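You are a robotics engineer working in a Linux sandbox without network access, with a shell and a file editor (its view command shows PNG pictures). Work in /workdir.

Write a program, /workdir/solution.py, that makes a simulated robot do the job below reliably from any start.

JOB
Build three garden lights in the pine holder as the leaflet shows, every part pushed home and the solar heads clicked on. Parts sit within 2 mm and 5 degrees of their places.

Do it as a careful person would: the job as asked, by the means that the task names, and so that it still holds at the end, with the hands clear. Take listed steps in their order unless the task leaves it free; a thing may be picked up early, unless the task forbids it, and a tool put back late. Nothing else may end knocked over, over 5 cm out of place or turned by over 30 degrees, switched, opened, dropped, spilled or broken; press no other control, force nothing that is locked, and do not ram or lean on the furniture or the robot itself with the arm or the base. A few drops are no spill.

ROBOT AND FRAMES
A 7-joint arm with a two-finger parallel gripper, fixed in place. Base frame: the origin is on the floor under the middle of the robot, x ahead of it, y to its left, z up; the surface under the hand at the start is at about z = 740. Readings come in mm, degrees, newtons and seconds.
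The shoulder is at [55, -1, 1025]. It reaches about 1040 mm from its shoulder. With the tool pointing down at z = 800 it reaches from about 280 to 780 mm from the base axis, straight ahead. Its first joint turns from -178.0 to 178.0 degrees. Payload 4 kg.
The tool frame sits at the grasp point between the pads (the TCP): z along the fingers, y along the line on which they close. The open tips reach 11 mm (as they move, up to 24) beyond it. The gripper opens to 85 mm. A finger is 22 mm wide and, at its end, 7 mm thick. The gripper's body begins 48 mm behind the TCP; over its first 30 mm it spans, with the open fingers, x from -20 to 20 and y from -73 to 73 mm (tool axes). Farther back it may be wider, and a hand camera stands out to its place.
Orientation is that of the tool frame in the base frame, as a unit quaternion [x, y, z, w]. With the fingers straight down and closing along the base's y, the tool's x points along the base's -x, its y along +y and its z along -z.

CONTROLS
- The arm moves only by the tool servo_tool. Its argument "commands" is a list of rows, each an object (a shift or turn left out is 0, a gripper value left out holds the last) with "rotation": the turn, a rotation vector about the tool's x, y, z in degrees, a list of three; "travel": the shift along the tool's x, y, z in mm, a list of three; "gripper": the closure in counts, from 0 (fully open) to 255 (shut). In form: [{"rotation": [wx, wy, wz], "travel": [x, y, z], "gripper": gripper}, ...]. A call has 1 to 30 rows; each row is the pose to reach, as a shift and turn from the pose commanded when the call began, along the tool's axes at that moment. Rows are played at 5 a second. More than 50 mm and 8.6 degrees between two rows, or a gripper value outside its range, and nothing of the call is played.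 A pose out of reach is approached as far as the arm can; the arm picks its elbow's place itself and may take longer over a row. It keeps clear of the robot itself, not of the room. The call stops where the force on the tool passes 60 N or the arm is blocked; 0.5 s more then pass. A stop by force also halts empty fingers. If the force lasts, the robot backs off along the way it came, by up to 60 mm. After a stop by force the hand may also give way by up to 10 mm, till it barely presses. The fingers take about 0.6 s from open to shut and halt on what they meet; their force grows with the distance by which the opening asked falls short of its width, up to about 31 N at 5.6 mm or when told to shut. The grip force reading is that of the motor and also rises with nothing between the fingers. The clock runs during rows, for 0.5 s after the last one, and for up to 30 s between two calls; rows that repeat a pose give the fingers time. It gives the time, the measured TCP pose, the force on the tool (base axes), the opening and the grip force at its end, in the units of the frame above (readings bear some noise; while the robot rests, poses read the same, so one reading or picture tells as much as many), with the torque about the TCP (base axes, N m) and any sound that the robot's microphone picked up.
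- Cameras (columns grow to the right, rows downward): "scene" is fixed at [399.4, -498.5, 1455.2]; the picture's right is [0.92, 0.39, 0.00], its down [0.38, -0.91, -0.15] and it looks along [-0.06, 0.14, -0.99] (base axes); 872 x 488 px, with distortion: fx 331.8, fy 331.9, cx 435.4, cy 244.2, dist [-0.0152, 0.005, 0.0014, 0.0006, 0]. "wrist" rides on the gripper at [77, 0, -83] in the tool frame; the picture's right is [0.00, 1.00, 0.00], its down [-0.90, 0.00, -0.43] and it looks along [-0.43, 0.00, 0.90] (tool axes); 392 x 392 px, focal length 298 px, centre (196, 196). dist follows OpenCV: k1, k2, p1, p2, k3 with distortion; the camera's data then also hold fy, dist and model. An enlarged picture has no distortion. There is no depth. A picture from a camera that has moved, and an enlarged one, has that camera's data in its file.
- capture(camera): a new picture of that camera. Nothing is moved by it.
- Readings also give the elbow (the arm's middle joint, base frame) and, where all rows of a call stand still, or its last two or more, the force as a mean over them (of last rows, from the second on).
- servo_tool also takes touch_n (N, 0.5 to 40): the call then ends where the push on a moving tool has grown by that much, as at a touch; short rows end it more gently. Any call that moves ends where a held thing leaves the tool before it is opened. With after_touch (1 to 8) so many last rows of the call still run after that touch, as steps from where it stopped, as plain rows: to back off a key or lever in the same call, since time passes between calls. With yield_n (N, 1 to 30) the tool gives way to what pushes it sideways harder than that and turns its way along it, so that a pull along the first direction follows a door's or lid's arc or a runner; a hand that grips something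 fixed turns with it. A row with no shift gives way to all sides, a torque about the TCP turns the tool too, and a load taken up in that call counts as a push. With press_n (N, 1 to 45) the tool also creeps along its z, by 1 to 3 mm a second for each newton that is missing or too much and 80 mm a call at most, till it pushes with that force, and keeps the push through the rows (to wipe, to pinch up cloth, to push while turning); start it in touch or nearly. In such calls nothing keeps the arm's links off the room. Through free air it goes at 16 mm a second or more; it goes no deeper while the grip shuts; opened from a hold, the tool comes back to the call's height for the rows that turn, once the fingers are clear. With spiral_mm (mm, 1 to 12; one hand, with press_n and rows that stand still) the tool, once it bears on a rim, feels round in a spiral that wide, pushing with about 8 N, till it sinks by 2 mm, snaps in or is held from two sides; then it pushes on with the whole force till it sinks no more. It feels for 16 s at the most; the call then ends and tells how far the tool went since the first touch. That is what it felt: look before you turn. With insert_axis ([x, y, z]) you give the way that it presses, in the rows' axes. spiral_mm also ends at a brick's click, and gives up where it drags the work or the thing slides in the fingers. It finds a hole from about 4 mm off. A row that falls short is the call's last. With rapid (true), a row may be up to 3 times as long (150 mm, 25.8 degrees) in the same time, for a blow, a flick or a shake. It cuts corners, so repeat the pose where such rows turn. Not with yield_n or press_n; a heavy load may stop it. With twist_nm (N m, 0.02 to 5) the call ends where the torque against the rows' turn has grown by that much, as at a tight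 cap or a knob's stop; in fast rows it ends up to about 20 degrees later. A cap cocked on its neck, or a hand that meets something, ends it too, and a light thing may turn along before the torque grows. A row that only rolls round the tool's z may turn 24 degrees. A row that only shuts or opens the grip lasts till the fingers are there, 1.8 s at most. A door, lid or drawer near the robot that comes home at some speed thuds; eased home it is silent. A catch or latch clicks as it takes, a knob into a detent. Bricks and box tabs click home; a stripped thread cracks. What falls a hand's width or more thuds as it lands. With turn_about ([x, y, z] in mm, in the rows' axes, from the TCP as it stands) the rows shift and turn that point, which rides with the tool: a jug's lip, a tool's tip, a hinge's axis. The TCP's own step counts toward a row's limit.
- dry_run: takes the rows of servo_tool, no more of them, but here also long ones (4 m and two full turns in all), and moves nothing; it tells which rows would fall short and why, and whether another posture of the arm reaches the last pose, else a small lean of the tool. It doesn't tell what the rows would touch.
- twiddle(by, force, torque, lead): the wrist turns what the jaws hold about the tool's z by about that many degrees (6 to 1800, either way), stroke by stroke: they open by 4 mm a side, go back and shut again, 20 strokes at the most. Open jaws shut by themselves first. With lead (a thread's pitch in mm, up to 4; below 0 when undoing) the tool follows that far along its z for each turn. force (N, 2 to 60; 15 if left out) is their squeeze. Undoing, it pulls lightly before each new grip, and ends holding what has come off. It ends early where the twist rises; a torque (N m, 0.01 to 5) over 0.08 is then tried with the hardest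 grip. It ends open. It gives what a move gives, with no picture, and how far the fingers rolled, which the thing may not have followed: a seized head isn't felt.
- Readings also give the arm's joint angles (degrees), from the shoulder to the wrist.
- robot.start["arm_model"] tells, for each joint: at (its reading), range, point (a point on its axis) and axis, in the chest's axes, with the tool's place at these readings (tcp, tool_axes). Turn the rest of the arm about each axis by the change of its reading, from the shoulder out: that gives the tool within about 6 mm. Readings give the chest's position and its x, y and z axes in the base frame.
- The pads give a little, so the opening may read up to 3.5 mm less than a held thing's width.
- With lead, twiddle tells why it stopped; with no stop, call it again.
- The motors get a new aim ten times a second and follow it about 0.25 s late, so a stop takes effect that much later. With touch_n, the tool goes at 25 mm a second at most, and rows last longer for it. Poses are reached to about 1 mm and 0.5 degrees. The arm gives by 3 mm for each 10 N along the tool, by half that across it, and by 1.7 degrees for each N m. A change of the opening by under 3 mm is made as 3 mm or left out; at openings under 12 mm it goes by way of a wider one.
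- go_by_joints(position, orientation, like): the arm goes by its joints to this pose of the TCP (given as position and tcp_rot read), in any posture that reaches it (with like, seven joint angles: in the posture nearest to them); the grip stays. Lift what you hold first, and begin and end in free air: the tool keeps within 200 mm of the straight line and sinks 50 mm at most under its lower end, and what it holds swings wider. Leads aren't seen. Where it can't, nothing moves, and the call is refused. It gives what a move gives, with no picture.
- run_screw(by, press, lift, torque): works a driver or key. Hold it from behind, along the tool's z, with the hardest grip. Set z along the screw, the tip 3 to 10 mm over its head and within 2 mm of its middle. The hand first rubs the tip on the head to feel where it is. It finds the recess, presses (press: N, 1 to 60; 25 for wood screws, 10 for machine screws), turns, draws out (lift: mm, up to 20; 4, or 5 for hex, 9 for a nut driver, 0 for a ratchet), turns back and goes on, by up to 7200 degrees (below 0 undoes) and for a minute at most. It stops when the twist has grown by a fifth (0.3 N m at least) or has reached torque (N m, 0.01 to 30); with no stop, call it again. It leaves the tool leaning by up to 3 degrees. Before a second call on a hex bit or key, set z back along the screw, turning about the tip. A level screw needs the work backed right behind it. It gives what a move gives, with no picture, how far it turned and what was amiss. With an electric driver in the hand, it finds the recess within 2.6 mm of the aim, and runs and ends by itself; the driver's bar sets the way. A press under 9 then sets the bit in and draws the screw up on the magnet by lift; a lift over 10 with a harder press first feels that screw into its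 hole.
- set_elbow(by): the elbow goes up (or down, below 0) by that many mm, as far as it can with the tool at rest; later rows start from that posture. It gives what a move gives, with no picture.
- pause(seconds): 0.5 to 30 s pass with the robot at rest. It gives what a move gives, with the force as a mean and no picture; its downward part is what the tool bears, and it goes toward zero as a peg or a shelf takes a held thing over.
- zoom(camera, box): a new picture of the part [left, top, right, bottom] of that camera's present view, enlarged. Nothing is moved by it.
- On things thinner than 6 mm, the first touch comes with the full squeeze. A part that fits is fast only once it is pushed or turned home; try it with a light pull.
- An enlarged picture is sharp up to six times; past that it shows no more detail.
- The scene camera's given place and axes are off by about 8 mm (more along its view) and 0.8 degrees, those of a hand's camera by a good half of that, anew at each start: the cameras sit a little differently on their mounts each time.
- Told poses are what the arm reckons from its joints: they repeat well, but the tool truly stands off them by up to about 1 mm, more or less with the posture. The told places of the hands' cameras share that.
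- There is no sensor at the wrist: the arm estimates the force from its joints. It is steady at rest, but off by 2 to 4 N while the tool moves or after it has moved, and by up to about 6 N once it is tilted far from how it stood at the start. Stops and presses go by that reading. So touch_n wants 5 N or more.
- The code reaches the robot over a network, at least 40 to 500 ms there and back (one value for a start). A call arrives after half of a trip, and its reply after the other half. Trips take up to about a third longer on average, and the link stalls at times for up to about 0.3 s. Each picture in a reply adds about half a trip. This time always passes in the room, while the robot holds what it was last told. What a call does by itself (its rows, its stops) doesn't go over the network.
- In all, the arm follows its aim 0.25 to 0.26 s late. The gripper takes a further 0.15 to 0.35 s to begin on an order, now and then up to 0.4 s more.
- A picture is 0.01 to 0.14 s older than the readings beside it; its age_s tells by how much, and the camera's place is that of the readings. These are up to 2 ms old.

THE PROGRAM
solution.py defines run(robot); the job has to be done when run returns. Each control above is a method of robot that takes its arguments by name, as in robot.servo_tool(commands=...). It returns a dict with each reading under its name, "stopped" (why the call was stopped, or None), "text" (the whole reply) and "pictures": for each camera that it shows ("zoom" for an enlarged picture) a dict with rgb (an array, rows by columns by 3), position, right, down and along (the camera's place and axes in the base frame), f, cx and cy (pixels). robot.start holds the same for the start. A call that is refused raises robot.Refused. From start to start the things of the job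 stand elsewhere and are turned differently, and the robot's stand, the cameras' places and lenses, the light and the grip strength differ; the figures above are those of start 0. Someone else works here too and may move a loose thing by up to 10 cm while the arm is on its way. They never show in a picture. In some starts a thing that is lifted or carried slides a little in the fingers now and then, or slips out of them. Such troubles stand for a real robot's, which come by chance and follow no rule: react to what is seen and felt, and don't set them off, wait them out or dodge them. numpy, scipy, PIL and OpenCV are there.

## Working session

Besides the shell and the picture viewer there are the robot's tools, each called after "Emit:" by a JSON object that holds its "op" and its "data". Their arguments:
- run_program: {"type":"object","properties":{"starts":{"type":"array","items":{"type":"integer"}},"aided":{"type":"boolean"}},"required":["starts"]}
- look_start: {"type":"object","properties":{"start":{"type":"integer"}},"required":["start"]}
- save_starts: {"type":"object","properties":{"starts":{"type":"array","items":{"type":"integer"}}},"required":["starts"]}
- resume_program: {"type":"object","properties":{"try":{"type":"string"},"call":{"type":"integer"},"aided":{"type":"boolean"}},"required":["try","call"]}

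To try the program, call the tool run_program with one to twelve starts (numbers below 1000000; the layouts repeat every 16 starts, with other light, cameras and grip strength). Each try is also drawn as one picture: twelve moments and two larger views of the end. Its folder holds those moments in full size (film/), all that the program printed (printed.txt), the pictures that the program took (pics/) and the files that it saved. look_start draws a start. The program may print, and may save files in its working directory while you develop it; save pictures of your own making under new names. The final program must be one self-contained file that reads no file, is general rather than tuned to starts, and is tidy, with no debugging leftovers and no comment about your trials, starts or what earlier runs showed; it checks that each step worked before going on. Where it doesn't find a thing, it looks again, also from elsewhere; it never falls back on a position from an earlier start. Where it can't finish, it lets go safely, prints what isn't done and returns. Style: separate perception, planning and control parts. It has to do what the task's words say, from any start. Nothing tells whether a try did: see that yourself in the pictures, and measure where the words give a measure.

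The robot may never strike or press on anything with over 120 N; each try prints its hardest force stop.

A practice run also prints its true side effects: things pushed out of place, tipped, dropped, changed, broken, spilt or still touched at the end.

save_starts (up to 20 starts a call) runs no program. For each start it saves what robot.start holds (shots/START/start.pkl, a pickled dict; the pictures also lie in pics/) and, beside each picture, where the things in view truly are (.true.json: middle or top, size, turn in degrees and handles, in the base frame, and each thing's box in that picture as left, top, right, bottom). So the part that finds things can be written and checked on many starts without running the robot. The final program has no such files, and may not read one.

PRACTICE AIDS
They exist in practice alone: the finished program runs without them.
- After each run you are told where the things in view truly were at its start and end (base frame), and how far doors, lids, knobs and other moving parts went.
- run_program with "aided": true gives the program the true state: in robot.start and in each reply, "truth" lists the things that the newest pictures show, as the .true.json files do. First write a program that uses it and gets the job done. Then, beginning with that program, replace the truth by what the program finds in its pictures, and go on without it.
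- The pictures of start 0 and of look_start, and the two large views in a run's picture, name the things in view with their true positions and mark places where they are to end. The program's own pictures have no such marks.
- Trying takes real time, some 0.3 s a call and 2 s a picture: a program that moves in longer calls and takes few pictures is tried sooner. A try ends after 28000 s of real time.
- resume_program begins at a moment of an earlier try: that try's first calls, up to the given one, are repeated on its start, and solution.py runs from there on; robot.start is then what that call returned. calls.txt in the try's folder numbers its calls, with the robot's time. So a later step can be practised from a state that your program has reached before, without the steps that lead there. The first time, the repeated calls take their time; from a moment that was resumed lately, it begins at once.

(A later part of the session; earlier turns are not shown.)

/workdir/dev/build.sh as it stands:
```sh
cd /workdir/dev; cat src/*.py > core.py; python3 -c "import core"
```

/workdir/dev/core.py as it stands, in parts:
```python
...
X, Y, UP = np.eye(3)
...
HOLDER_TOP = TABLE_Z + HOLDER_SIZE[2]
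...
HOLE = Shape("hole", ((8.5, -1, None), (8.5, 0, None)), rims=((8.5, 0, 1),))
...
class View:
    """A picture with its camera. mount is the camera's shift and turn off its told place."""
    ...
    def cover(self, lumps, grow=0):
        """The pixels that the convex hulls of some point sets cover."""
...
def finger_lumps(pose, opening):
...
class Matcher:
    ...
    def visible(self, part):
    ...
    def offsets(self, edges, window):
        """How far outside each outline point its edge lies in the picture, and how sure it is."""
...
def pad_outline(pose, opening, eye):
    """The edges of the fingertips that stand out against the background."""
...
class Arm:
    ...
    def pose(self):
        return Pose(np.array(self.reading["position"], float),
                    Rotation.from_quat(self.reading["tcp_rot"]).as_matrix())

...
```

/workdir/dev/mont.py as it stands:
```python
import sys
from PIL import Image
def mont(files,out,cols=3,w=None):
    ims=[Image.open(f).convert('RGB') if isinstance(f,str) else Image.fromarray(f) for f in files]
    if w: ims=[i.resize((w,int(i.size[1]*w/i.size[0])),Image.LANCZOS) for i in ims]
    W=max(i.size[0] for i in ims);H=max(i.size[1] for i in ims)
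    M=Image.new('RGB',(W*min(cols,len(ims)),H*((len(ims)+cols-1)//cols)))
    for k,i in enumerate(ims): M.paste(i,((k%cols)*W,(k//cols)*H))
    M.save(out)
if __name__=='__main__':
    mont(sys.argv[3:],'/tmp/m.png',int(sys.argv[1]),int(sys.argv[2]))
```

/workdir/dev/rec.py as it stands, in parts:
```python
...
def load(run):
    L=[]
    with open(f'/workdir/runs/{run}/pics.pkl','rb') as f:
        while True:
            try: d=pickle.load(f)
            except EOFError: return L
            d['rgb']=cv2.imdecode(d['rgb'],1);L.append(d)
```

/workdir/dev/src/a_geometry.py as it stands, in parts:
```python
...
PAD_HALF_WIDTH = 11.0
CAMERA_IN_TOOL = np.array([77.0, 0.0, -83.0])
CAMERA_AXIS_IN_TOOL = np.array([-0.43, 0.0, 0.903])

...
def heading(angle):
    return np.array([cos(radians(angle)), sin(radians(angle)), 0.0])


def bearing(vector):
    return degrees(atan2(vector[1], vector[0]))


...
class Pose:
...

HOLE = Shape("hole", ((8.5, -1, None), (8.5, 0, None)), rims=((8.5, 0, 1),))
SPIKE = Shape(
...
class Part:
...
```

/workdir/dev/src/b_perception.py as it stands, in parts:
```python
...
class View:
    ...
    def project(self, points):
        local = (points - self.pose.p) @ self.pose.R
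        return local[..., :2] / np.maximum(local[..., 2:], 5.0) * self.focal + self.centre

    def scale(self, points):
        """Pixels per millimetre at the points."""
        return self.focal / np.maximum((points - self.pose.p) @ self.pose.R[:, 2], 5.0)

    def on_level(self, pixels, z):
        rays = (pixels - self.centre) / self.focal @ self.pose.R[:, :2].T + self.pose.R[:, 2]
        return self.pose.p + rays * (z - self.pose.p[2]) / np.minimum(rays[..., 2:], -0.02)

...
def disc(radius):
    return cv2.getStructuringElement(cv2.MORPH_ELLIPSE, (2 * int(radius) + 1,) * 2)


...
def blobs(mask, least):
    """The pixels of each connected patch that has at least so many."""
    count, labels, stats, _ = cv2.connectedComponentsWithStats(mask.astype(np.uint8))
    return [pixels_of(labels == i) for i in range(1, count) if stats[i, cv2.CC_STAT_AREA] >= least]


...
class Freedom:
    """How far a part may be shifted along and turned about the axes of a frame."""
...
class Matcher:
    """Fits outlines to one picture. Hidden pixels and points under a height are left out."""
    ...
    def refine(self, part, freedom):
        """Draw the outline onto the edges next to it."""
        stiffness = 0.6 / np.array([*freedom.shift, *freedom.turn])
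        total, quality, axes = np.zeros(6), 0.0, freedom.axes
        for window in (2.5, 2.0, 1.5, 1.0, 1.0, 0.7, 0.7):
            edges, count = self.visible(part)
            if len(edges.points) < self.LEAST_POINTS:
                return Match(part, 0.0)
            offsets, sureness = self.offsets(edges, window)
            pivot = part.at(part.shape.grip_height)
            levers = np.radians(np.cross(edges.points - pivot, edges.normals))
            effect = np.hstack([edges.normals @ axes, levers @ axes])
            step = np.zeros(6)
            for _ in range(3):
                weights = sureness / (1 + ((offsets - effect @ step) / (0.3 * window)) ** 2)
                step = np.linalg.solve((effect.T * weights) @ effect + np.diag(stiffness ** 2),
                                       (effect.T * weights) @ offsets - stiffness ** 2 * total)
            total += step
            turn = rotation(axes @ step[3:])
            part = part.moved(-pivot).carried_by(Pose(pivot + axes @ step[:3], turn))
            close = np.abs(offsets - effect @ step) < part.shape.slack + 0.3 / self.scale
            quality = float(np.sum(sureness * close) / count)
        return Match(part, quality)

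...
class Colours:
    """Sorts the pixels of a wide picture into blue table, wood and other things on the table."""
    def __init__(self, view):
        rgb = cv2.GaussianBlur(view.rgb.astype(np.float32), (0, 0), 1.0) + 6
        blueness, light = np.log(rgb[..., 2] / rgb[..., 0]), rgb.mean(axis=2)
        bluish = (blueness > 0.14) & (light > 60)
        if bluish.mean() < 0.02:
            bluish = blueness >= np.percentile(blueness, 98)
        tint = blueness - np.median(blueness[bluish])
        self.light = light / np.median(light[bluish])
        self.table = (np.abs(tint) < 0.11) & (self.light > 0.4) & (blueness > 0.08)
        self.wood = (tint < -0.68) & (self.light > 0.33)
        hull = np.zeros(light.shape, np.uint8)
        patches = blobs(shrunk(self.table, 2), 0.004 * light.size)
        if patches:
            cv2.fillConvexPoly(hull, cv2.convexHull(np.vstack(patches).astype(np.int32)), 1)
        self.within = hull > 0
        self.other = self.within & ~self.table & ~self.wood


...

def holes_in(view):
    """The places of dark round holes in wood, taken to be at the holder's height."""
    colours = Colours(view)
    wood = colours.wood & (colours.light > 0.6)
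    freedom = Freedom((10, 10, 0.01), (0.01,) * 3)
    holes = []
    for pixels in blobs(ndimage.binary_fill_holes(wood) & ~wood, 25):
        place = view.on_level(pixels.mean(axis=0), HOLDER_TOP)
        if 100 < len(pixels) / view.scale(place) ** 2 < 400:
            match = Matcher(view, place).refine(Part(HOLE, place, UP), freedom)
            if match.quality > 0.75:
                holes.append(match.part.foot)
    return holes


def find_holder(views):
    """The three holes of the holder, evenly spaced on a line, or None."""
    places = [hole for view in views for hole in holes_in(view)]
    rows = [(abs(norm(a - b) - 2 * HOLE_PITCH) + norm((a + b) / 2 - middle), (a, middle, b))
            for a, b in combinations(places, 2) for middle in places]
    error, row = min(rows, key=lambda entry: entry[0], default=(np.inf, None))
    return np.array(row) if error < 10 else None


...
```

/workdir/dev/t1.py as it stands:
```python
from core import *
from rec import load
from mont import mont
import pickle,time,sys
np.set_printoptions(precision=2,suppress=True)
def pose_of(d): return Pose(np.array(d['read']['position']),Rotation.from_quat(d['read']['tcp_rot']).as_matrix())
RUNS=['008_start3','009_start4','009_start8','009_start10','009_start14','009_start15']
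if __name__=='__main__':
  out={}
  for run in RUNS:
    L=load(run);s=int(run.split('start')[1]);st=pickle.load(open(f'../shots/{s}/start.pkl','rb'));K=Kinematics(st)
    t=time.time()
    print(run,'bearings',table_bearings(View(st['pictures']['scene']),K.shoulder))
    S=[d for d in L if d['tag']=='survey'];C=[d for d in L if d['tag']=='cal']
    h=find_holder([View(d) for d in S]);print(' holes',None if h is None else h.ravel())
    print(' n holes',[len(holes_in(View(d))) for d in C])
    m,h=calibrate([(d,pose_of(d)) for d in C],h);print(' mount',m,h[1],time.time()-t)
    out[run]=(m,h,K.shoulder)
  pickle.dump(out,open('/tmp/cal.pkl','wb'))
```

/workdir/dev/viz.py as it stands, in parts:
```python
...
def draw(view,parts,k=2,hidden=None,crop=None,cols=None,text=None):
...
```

View /tmp/m.png

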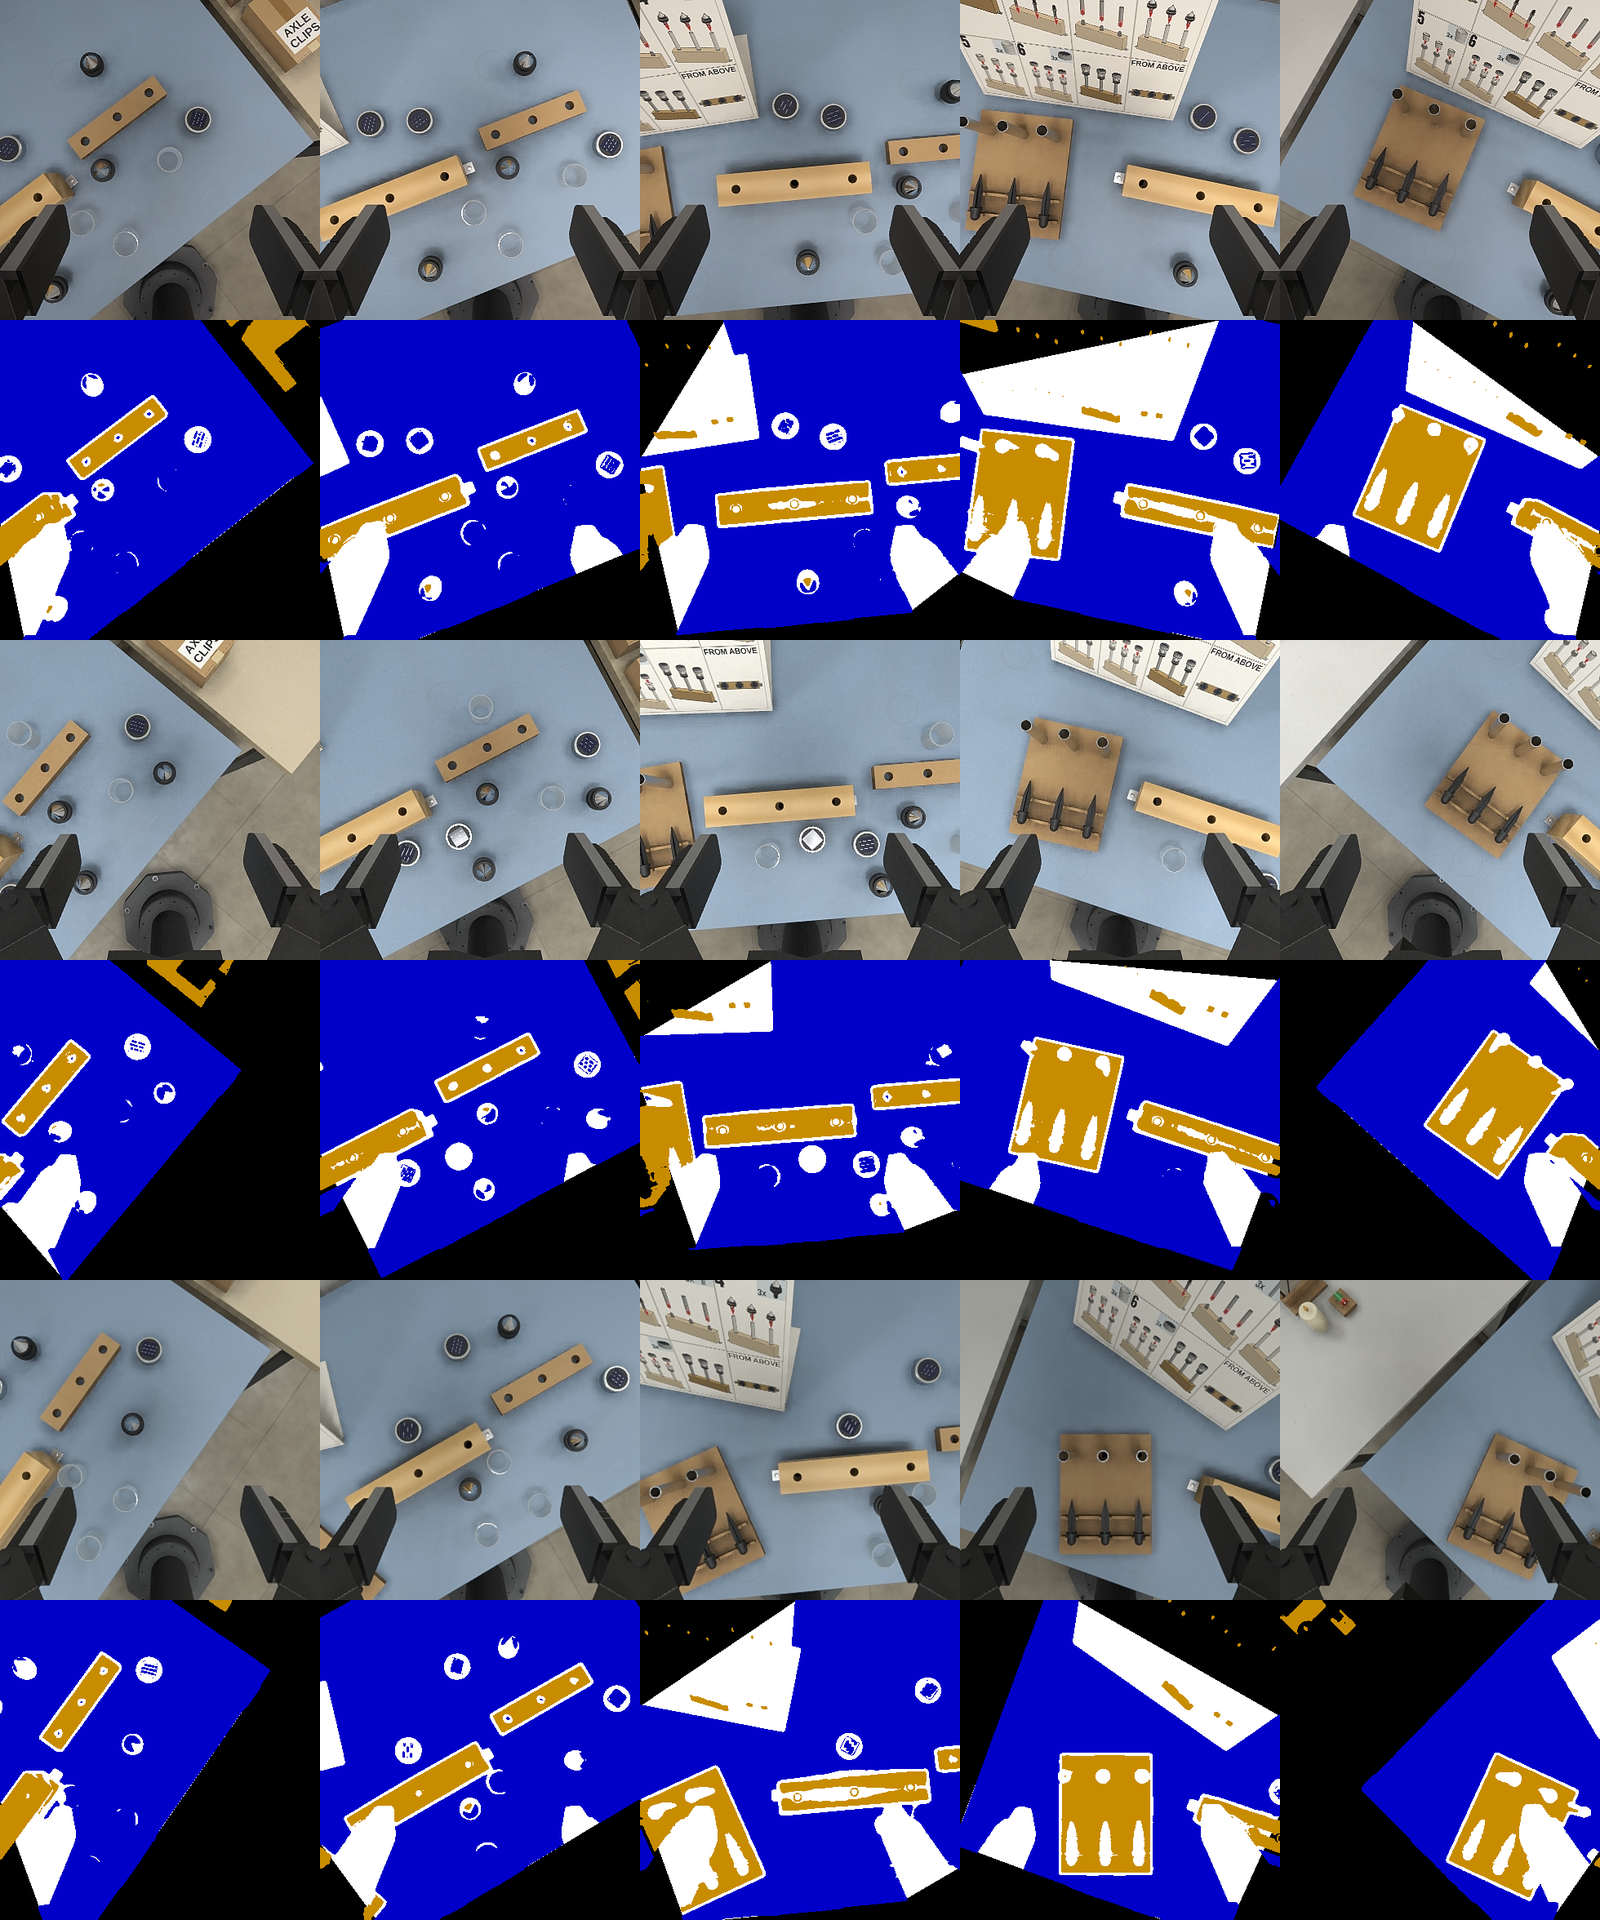

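```bash
cd /workdir/dev; cat > t2.py <<'E'
from t1 import *
for s in range(16):
    st=pickle.load(open(f'../shots/{s}/start.pkl','rb'));c=st['pictures']['wrist']
    P=Pose(np.array(st['position']),Rotation.from_quat(st['tcp_rot']).as_matrix())
    print(s,(c['position']-P.p)@P.R,np.round(np.array(c['along'])@P.R,3).tolist(),np.round(np.array(c['right'])@P.R,3).tolist(),c['f'],c['cx'],c['cy'],c['rgb'].shape,c.get('dist'),st['chest position'])
E
python3 t2.py
```

```text
0 [ 77.9  -0.3 -82.4] [-0.428, -0.0, 0.904] [-0.001, 1.0, 0.0] 298.4 196.0 196.0 (392, 392, 3) None [0.1, 0.1, 1024.8]
1 [ 75.7    0.75 -82.3 ] [-0.429, -0.001, 0.903] [-0.002, 1.0, 0.0] 298.4 196.0 196.0 (392, 392, 3) None [-0.1, 0.2, 1024.8]
2 [ 76.6    1.45 -82.2 ] [-0.431, -0.0, 0.902] [-0.001, 1.0, -0.0] 298.4 196.0 196.0 (392, 392, 3) None [0.2, -0.0, 1024.8]
3 [ 77.8    0.74 -82.4 ] [-0.428, 0.001, 0.904] [0.0, 1.0, -0.001] 298.4 196.0 196.0 (392, 392, 3) None [0.0, 0.1, 1024.8]
4 [ 76.7    1.02 -82.5 ] [-0.43, -0.002, 0.903] [-0.002, 1.0, 0.001] 298.4 196.0 196.0 (392, 392, 3) None [-0.2, -0.0, 1024.9]
5 [ 76.9    1.15 -82.4 ] [-0.43, -0.0, 0.903] [-0.001, 1.0, -0.0] 298.4 196.0 196.0 (392, 392, 3) None [-0.1, -0.0, 1024.9]
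6 [ 77.44   0.4  -82.36] [-0.429, 0.0, 0.903] [-0.002, 1.0, -0.001] 298.4 196.0 196.0 (392, 392, 3) None [-0.1, 0.1, 1024.7]
7 [ 78.8  -0.3 -82. ] [-0.431, -0.0, 0.902] [0.0, 1.0, 0.0] 298.4 196.0 196.0 (392, 392, 3) None [0.1, -0.1, 1024.7]
8 [ 77.67  -0.34 -82.24] [-0.431, -0.001, 0.902] [-0.001, 1.0, 0.001] 298.4 196.0 196.0 (392, 392, 3) None [-0.1, 0.1, 1024.8]
9 [ 77.5   -1.04 -82.  ] [-0.431, -0.0, 0.902] [-0.001, 1.0, -0.0] 298.4 196.0 196.0 (392, 392, 3) None [-0.1, 0.0, 1024.9]
10 [ 77.    1.1 -82.4] [-0.43, 0.001, 0.903] [0.001, 1.0, -0.001] 298.4 196.0 196.0 (392, 392, 3) None [-0.0, 0.1, 1024.7]
11 [ 78.3   0.  -82.6] [-0.432, 0.001, 0.902] [0.001, 1.0, -0.0] 298.4 196.0 196.0 (392, 392, 3) None [-0.2, 0.1, 1024.8]
12 [ 76.8   1.  -82.1] [-0.43, 0.0, 0.903] [-0.0, 1.0, -0.001] 298.4 196.0 196.0 (392, 392, 3) None [0.1, -0.1, 1024.6]
13 [ 78.07   0.6  -82.54] [-0.431, 0.0, 0.902] [-0.0, 1.0, -0.001] 298.4 196.0 196.0 (392, 392, 3) None [-0.1, -0.0, 1024.8]
14 [ 75.87   0.38 -82.25] [-0.432, -0.001, 0.902] [0.0, 1.0, 0.001] 298.4 196.0 196.0 (392, 392, 3) None [0.0, 0.2, 1024.7]
15 [ 76.6   1.  -82.5] [-0.431, 0.002, 0.902] [-0.0, 1.0, -0.002] 298.4 196.0 196.0 (392, 392, 3) None [0.2, 0.0, 1024.9]
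```

```bash
cd /workdir/dev; python3 - <<'E'
import re
p='src/b_perception.py';s=open(p).read()
a=s.index('def holes_in(view)');b=s.index('def find_holder')
s=s[:a]+'''def holes_in(view):
    """The places of dark round holes in wood, taken to be at the holder's height."""
    colours = Colours(view)
    around = cv2.morphologyEx(colours.light, cv2.MORPH_CLOSE, disc(16))
    in_wood = cv2.blur(colours.wood.astype(np.float32), (35, 35)) > 0.3
    freedom = Freedom((10, 10, 0.01), (0.01,) * 3)
    holes = []
    for pixels in blobs((colours.light < 0.55 * around) & in_wood, 25):
        place = view.on_level(pixels.mean(axis=0), HOLDER_TOP)
        if 80 < len(pixels) / view.scale(place) ** 2 < 400:
            match = Matcher(view, place).refine(Part(HOLE, place, UP), freedom)
            if match.quality > 0.8:
                holes.append(match.part.foot)
    return holes


'''+s[b:]
s=s.replace("self.wood = (tint < -0.68)","self.wood = (tint < -0.58)")
open(p,'w').write(s)
E
sh build.sh; python3 t1.py; cat > t2.py <<'E'
from t1 import *
for run in ['009_start14']:
  for c in load(run):
    if c['tag']=='tile':continue
    P=pose_of(c)
    print((c['position']-P.p)@P.R,np.round(np.array(c['along'])@P.R,4).tolist(),np.round(np.array(c['right'])@P.R,4).tolist(),c['read']['tcp_rot'],c['right'])
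E
python3 t2.py
```

```text
008_start3 bearings [-108.77   13.16]
 holes [ 351.11 -503.77  815.    428.53 -425.11  815.    505.19 -346.98  815.  ]
 n holes [3, 3, 4, 3, 3, 3, 3, 3]
 mount [-0.31 -0.75  5.07 -0.2   0.16 -0.11] [ 425.84 -426.74  813.93] 2.685152769088745
009_start4 bearings [ -9.42 104.68]
 holes [539.54 316.04 815.   460.82 394.61 815.   383.74 471.53 815.  ]
 n holes [3, 3, 4, 3, 3, 3, 3, 3]
 mount [ 0.73 -1.75  6.51 -0.24 -0.02  0.03] [463.17 393.12 814.2 ] 2.8533668518066406
009_start8 bearings [-105.92   12.79]
 holes [ 350.13 -505.43  815.    428.54 -427.39  815.    504.97 -349.45  815.  ]
 n holes [3, 3, 4, 3, 3, 3, 3, 3]
 mount [ 0.03 -3.38  5.45 -0.54  0.26 -0.08] [ 427.23 -428.22  814.22] 2.5438284873962402
009_start10 bearings [-62.07  53.82]
 holes [ 612.74  114.54  815.    613.59    6.26  815.    613.52 -101.72  815.  ]
 n holes [1, 2, 4, 2, 3, 3, 1, 0]
 mount [-1.16  1.09 -6.61 -0.91  0.03  0.34] [604.53   1.2  814.58] 2.3152832984924316
009_start14 bearings [-105.49   19.57]
 holes None
 n holes [0, 1, 1, 1, 0, 1, 1, 0]
[ 76.3   -0.89 -82.7 ] [-0.4279, -0.0023, 0.9039] [-0.0006, 1.0001, 0.0023] [-0.662, 0.713, -0.156, -0.171] [-1.    0.07  0.  ]
[ 76.6   -0.91 -82.24] [-0.4302, -0.0006, 0.9029] [-0.0015, 1.0, 0.0] [0.802, -0.549, 0.196, 0.134] [-0.93 -0.36 -0.  ]
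[ 76.93  -1.07 -82.27] [-0.4291, -0.0002, 0.9033] [0.0001, 1.0, 0.0004] [0.904, -0.359, 0.218, 0.087] [-0.69 -0.73  0.  ]
[ 77.37  -0.99 -82.11] [-0.4291, 0.001, 0.9033] [0.0007, 1.0001, -0.0009] [0.961, -0.15, 0.231, 0.036] [-0.3  -0.95  0.  ]
[ 77.6   -0.42 -81.89] [-0.4305, 0.0018, 0.9026] [0.0001, 1.0001, -0.002] [0.97, 0.065, 0.233, -0.016] [ 0.13 -0.99  0.  ]
[ 76.38   0.59 -82.08] [-0.4318, -0.0003, 0.902] [-0.0003, 1.0001, 0.0002] [0.122, 0.989, -0.008, 0.085] [0.24 0.97 0.  ]
[ 75.86  -0.52 -82.12] [-0.4306, -0.001, 0.9025] [-0.0012, 1.0, 0.0004] [-0.39, 0.921, -0.002, 0.001] [-0.72  0.7  -0.  ]
[ 76.23  -0.84 -82.39] [-0.4283, -0.0011, 0.9036] [-0.0027, 0.9999, -0.0] [0.708, -0.694, 0.092, 0.091] [-1.   -0.02  0.  ]
[ 76.97  -1.32 -82.1 ] [-0.4291, 0.0008, 0.9033] [0.0005, 1.0, -0.0006] [0.904, -0.368, 0.202, 0.08] [-0.7  -0.72 -0.  ]
[ 77.31  -1.11 -82.54] [-0.4284, -0.0003, 0.9035] [-0.0012, 1.0, -0.0002] [0.927, -0.375, 0.0, 0.001] [-0.7  -0.72  0.  ]
[ 77.77  -0.62 -81.91] [-0.4285, 0.0008, 0.9035] [-0.0003, 1.0, -0.001] [0.991, 0.008, 0.131, -0.001] [ 0.02 -1.    0.  ]
[ 77.97   0.59 -82.38] [-0.4313, -0.0003, 0.9023] [-0.0008, 1.0, -0.0001] [0.921, 0.39, -0.001, -0.001] [ 0.72 -0.7  -0.  ]
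[ 77.31   1.04 -82.52] [-0.4326, -0.0005, 0.9016] [-0.0016, 1.0001, -0.0002] [0.599, 0.796, -0.05, 0.069] [0.96 0.28 0.  ]Traceback (most recent call last):
  File "/workdir/dev/t1.py", line 17, in <module>
    m,h=calibrate([(d,pose_of(d)) for d in C],h);print(' mount',m,h[1],time.time()-t)
        ~~~~~~~~~^^^^^^^^^^^^^^^^^^^^^^^^^^^^^^^
  File "/workdir/dev/core.py", line 677, in calibrate
    gaps = norm(holes - place, axis=1)
                ~~~~~~^~~~~~~
TypeError: unsupported operand type(s) for -: 'NoneType' and 'float'
```

```bash
cd /workdir/dev; cat > t2.py <<'E'
from t1 import *
for run in RUNS:
  A=[];b=[];C=[]
  for c in load(run):
    if c['tag']=='tile':continue
    P=pose_of(c);V=View(c).pose
    A.append(np.c_[V.R,np.eye(3)]);b.append(V.p-P.p);C.append(P.R.T@V.R)
  x=np.linalg.lstsq(np.vstack(A),np.concatenate(b),rcond=None)[0];r=(np.vstack(A)@x-np.concatenate(b)).reshape(-1,3)
  C=np.mean(C,0)
  print(run,C@x[:3],x[3:],r.std(0),np.abs(r).max(0),np.round(C[:,2],4).tolist(),np.degrees(np.arctan2(C[0,2],C[2,2])))
print(c['position'],c['right'],c['along'])
L=load('009_start14');print([(k,L[1][k],L[0][k]) for k in('position','right','along','f','cx','cy')])
ims=[]
for d in [d for d in L if d['tag']!='tile'][1:9]:
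        view=View(d);c=Colours(view);im=np.zeros_like(d['rgb']);im[c.table]=(0,0,200);im[c.wood]=(200,140,0);im[c.other]=255
        ims+=[d['rgb'],im]
mont(ims,'/tmp/m.png',8,240)
E
python3 t2.py
```

```text
008_start3 [ 76.97  -0.03 -82.97] [-1.16  0.85 -0.76] [0.13 0.18 0.21] [0.26 0.35 0.36] [-0.4315, 0.0001, 0.9021] -25.565117842239733
009_start4 [ 76.89   0.07 -82.84] [ 0.03  0.76 -0.3 ] [0.16 0.19 0.15] [0.43 0.33 0.28] [-0.4305, -0.0006, 0.9026] -25.499130231317586
009_start8 [ 76.88  -0.07 -83.21] [-0.97 -0.71 -0.89] [0.15 0.16 0.12] [0.43 0.31 0.28] [-0.4302, -0.0, 0.9027] -25.48006276622994
009_start10 [ 76.85  -0.   -82.9 ] [-0.31  1.34 -0.63] [0.14 0.11 0.16] [0.31 0.23 0.28] [-0.4304, 0.0001, 0.9026] -25.494146449310563
009_start14 [ 76.9   -0.06 -82.88] [ 1.04  0.38 -0.55] [0.11 0.1  0.17] [0.19 0.24 0.41] [-0.4298, -0.0002, 0.9029] -25.454936988309427
009_start15 [ 76.81   0.07 -83.16] [ 0.57  1.03 -0.63] [0.1  0.16 0.16] [0.19 0.25 0.26] [-0.4296, -0.0011, 0.903] -25.44205692023786
[ 434.2  -18.3 1059. ] [0.73 0.69 0.  ] [ 0.4  -0.42 -0.82]
[('position', array([  20.8, -549.5, 1278. ]), array([  20.8, -549.5, 1278. ])), ('right', array([-1.  ,  0.07,  0.  ]), array([-1.  ,  0.07,  0.  ])), ('along', array([-0.  , -0.02, -1.  ]), array([-0.  , -0.02, -1.  ])), ('f', 596.7, 298.4), ('cx', 392.0, 196.0), ('cy', 392.0, 196.0)]
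```

View /tmp/m.png

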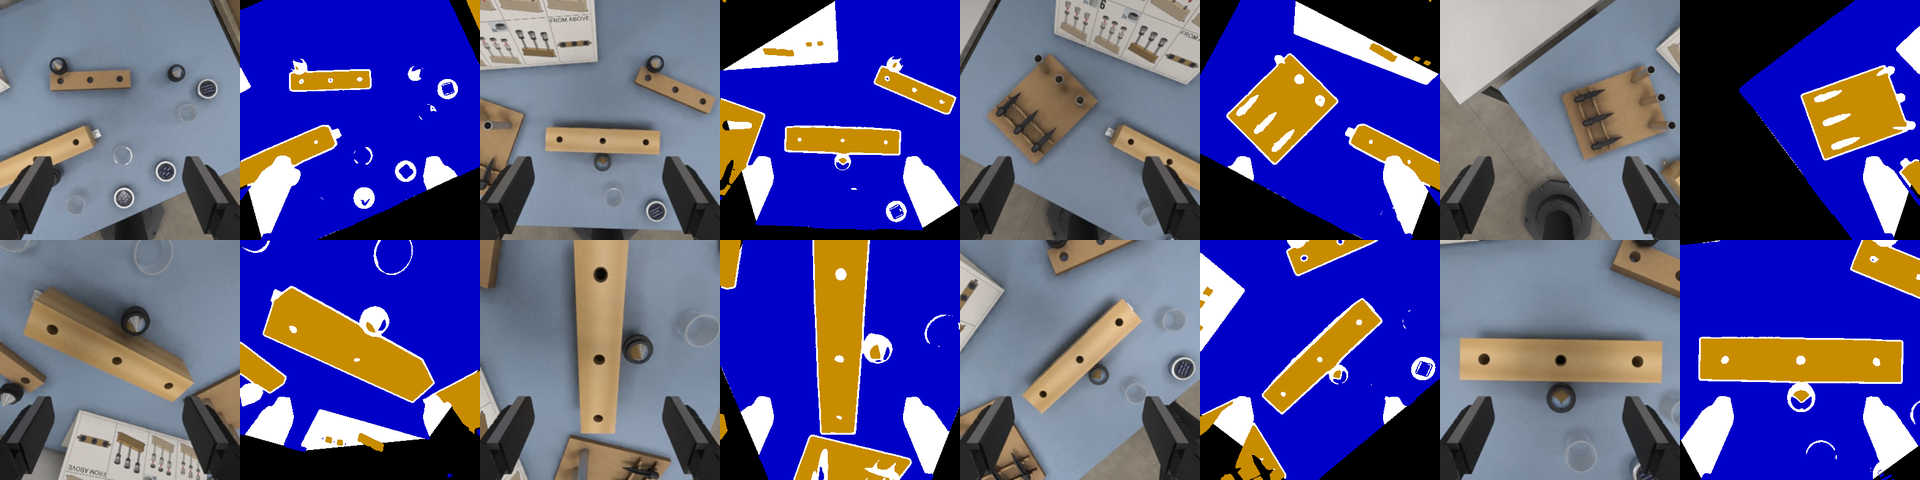

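```bash
cd /workdir/dev; cat > t2.py <<'E'
from t1 import *
for run in RUNS:
  R=[]
  for d in [d for d in load(run) if d['tag']=='cal']:
    view=View(d);colours=Colours(view)
    around = cv2.morphologyEx(colours.light, cv2.MORPH_CLOSE, disc(16))
    in_wood = cv2.blur(colours.wood.astype(np.float32), (35, 35)) > 0.3
    for px in blobs((colours.light < 0.55 * around) & in_wood, 25):
        place = view.on_level(px.mean(axis=0), HOLDER_TOP)
        M=Matcher(view,place);m=M.refine(Part(HOLE,place,UP),Freedom((10,10,.01),(.01,)*3))
        e,c=M.visible(m.part)
        if len(e.points)<12: continue
        o,s=M.offsets(e,2);a=len(px)/view.scale(place)**2
        if 80<a<400 and o.std()<.5: R.append((a,m.quality,o.mean(),o.std(),s.mean()))
  print(run,len(R),np.median(R,0),np.min(R,0))
print(d['right'].tolist())
E
python3 t2.py
```

```text
008_start3 27 [195.3    1.    -0.01   0.09   1.  ] [114.13   0.71  -0.5    0.07   1.  ]
009_start4 27 [191.94   1.     0.01   0.09   1.  ] [105.93   0.71  -0.46   0.05   1.  ]
009_start8 26 [191.51   1.    -0.06   0.08   1.  ] [108.34   0.76  -0.5    0.05   1.  ]
009_start10 25 [178.53   0.86  -0.39   0.25   1.  ] [130.43   0.62  -0.5    0.1    1.  ]
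009_start14 23 [160.73   0.62  -0.47   0.36   1.  ] [112.27   0.48  -0.62   0.1    1.  ]
009_start15 26 [175.19   0.79  -0.4    0.28   1.  ] [121.78   0.57  -0.6    0.06   1.  ]
[0.7253, 0.6885, 0.0041]
```

```bash
cd /workdir/dev; python3 - <<'E'
p='src/b_perception.py';s=open(p).read()
s=s.replace("""            step = np.zeros(6)
            for _ in range(3):
                weights = sureness / (1 + ((offsets - effect @ step) / (0.3 * window)) ** 2)
""","""            step, spread = np.zeros(6), max(0.3 * window, part.shape.slack)
            for _ in range(3):
                weights = sureness / (1 + ((offsets - effect @ step) / spread) ** 2)
""")
open(p,'w').write(s)
p='src/a_geometry.py';s=open(p).read()
s=s.replace("""((8.5, -1, None), (8.5, 0, None)), rims=((8.5, 0, 1),))""","""((8.3, -1, None), (8.3, 0, None)), rims=((8.3, 0, 1),), slack=0.8)""")
s=s.replace("np.array([77.0, 0.0, -83.0])","np.array([76.9, 0.0, -83.0])").replace("np.array([-0.43, 0.0, 0.903])","np.array([-0.4302, 0.0, 0.9027])")
open(p,'w').write(s)
E
sh build.sh; cat > t2.py <<'E'
from t1 import *
for run in RUNS:
  L=load(run);S=[d for d in L if d['tag']=='survey'];C=[d for d in L if d['tag']!='tile']
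  holes=find_holder([View(d) for d in S]);print(run)
  for mode in (0,1):
    sight=[]
    for d in C:
        if mode:
            V=View(d);Rct=np.column_stack([Y,np.cross(CAMERA_AXIS_IN_TOOL,Y),CAMERA_AXIS_IN_TOOL])
            d=dict(d,position=pose_of(d).p+V.pose.R@Rct.T@CAMERA_IN_TOOL)
        v=View(d)
        for p in holes_in(v):
            g=norm(holes-p,axis=1)
            if g.min()<25: sight.append((d,g.argmin(),v.project(p)))
    for ff in (0,1):
        def res(x):
            row=x[6:9]+np.outer([-1,0,1],110*heading(x[9]))
            return np.concatenate([View(dict(d,f=d['f']*(1+x[10]/100)),x[:6]).project(row[i])-p for d,i,p in sight]+[[x[10]*(0 if ff else 100)]])
        r=least_squares(res,[0]*6+[*holes.mean(0),bearing(holes[2]-holes[0]),0]);sd=np.sqrt(np.diag(np.linalg.inv(r.jac.T@r.jac)))*r.fun.std()
        print('  ',mode,ff,len(sight),r.x,round(r.fun.std(),3),sd[[0,1,2,8,10]])
E
python3 t2.py; python3 t1.py | grep mount
```

```text
008_start3
   0 0 34 [  -0.37    1.74    4.97    0.26    0.17   -0.22  425.86 -426.74  813.95
   44.97   -0.  ] 0.18 [0.13 0.22 0.21 0.2  0.  ]
   0 1 34 [  -0.37    1.74    4.98    0.26    0.17   -0.22  425.86 -426.74  813.95
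   44.97   -0.  ] 0.18 [0.13 0.22 0.4  0.2  0.12]
   1 0 34 [  -0.25    1.54    5.13    0.22    0.14   -0.19  427.01 -427.58  814.63
   44.95   -0.  ] 0.106 [0.07 0.13 0.13 0.12 0.  ]
   1 1 34 [  -0.25    1.55    5.27    0.22    0.15   -0.2   427.01 -427.58  814.63
   44.95   -0.05] 0.106 [0.07 0.13 0.24 0.12 0.07]
009_start4
   0 0 32 [  1.04   0.39   6.25   0.13  -0.08   0.12 463.15 393.11 814.43 134.91
  -0.  ] 0.075 [0.05 0.09 0.09 0.08 0.  ]
   0 1 32 [  1.03   0.39   6.5    0.13  -0.08   0.12 463.15 393.11 814.44 134.91
  -0.09] 0.073 [0.05 0.09 0.16 0.08 0.05]
   1 0 32 [  1.08   0.94   5.98   0.21  -0.1    0.04 463.14 392.41 815.06 134.99
  -0.  ] 0.11 [0.08 0.13 0.13 0.12 0.  ]
   1 1 32 [  1.07   0.94   6.42   0.22  -0.1    0.04 463.14 392.41 815.08 134.99
  -0.16] 0.106 [0.08 0.13 0.24 0.12 0.07]
009_start8
   0 0 31 [   0.35   -1.08    4.84   -0.16    0.2    -0.14  427.18 -428.22  814.84
   45.03   -0.  ] 0.177 [0.14 0.21 0.21 0.2  0.  ]
   0 1 31 [   0.36   -1.08    5.21   -0.16    0.2    -0.14  427.18 -428.22  814.85
   45.03   -0.13] 0.176 [0.14 0.21 0.43 0.2  0.14]
   1 0 31 [  -0.05   -1.28    5.08   -0.19    0.25   -0.15  428.21 -427.56  815.29
   45.03   -0.  ] 0.172 [0.13 0.21 0.21 0.2  0.  ]
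   1 1 31 [  -0.04   -1.29    5.52   -0.19    0.25   -0.15  428.21 -427.56  815.31
   45.03   -0.16] 0.17 [0.13 0.21 0.42 0.19 0.13]
009_start10
   0 0 33 [ -1.53   3.04  -6.99  -0.6    0.09   0.4  604.37   1.34 814.54  90.01
   0.  ] 0.11 [0.08 0.14 0.14 0.13 0.  ]
   0 1 33 [ -1.54   3.03  -7.08  -0.6    0.09   0.4  604.37   1.34 814.54  90.01
   0.03] 0.11 [0.08 0.14 0.27 0.13 0.08]
   1 0 33 [ -1.4    3.62  -7.27  -0.53   0.08   0.41 604.62  -0.01 815.56  90.01
   0.  ] 0.125 [0.09 0.16 0.16 0.15 0.  ]
   1 1 33 [ -1.42   3.61  -7.6   -0.53   0.08   0.41 604.61  -0.01 815.55  90.01
   0.11] 0.123 [0.09 0.16 0.3  0.15 0.08]
009_start14
   0 0 29 [   1.02   -2.42   -1.13   -0.09    0.04   -0.04  428.51 -357.42  813.72
   44.88    0.  ] 0.166 [0.16 0.21 0.21 0.2  0.  ]
   0 1 29 [   1.02   -2.42   -1.15   -0.09    0.04   -0.04  428.51 -357.42  813.72
   44.88    0.  ] 0.166 [0.16 0.21 0.52 0.2  0.17]
   1 0 29 [   0.86   -2.33   -1.07   -0.07    0.04   -0.06  427.42 -357.78  814.34
   44.9     0.  ] 0.152 [0.14 0.2  0.19 0.18 0.  ]
   1 1 29 [   0.86   -2.33   -1.09   -0.07    0.04   -0.06  427.42 -357.78  814.34
   44.9     0.01] 0.152 [0.14 0.2  0.47 0.18 0.16]
009_start15
   0 0 30 [  -0.23   -1.43   -6.39    0.22    0.48    0.43  555.55 -148.75  814.2
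   89.98    0.  ] 0.148 [0.13 0.19 0.19 0.18 0.  ]
   0 1 30 [  -0.21   -1.45   -6.96    0.21    0.48    0.43  555.54 -148.75  814.19
   89.98    0.2 ] 0.145 [0.13 0.19 0.41 0.18 0.13]
   1 0 30 [  -0.38   -1.26   -6.55    0.23    0.5     0.44  554.97 -149.78  814.86
   89.98    0.  ] 0.128 [0.11 0.17 0.16 0.15 0.  ]
   1 1 30 [  -0.37   -1.27   -6.71    0.23    0.5     0.44  554.97 -149.78  814.85
   89.98    0.05] 0.128 [0.11 0.17 0.36 0.15 0.11]
 mount [-0.3  -0.92  5.11 -0.23  0.16 -0.11] [ 425.84 -426.73  813.89] 2.717992067337036
 mount [ 0.74 -1.91  6.55 -0.28 -0.02  0.03] [463.16 393.13 814.17] 2.545182943344116
 mount [ 0.04 -3.54  5.48 -0.57  0.25 -0.08] [ 427.23 -428.23  814.16] 2.8910117149353027
 mount [-1.06  0.93 -6.52 -0.95  0.    0.34] [604.4    1.34 814.13] 2.9840426445007324
 mount [ 0.9  -4.   -0.87 -0.37  0.05 -0.02] [ 428.52 -357.43  813.52] 3.3557560443878174
 mount [-0.05 -3.48 -5.99 -0.12  0.45  0.36] [ 555.58 -148.74  813.81] 2.8894805908203125
```

```bash
cd /workdir/dev; cat > t2.py <<'E'
from t1 import *
from viz import *
ims=[]
for run,m in (('009_start4',[1.08,.94,5.98,.21,-.1,.04]),('009_start10',[-1.4,3.62,-7.27,-.53,.08,.41])):
  L=load(run);T=[d for d in L if d['tag']=='tile']
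  for k in (2,3):
    st=dict(T[k],position=CAMERA_IN_TOOL, right=Y,down=np.cross(CAMERA_AXIS_IN_TOOL, Y), along=CAMERA_AXIS_IN_TOOL,rgb=255*(np.median([d['rgb'] for d in T[k::4]],0)/255)**.6)
    v=View(st,np.array(m));I=Pose(np.zeros(3),np.eye(3))
    ims.append(draw(v,[pad_outline(I,85.3,v.pose.p)],2,hidden=v.cover(finger_lumps(I,85.3))))
mont(ims,'/tmp/m.png',2,700)
E
python3 t2.py
```

```text
(no output)
```

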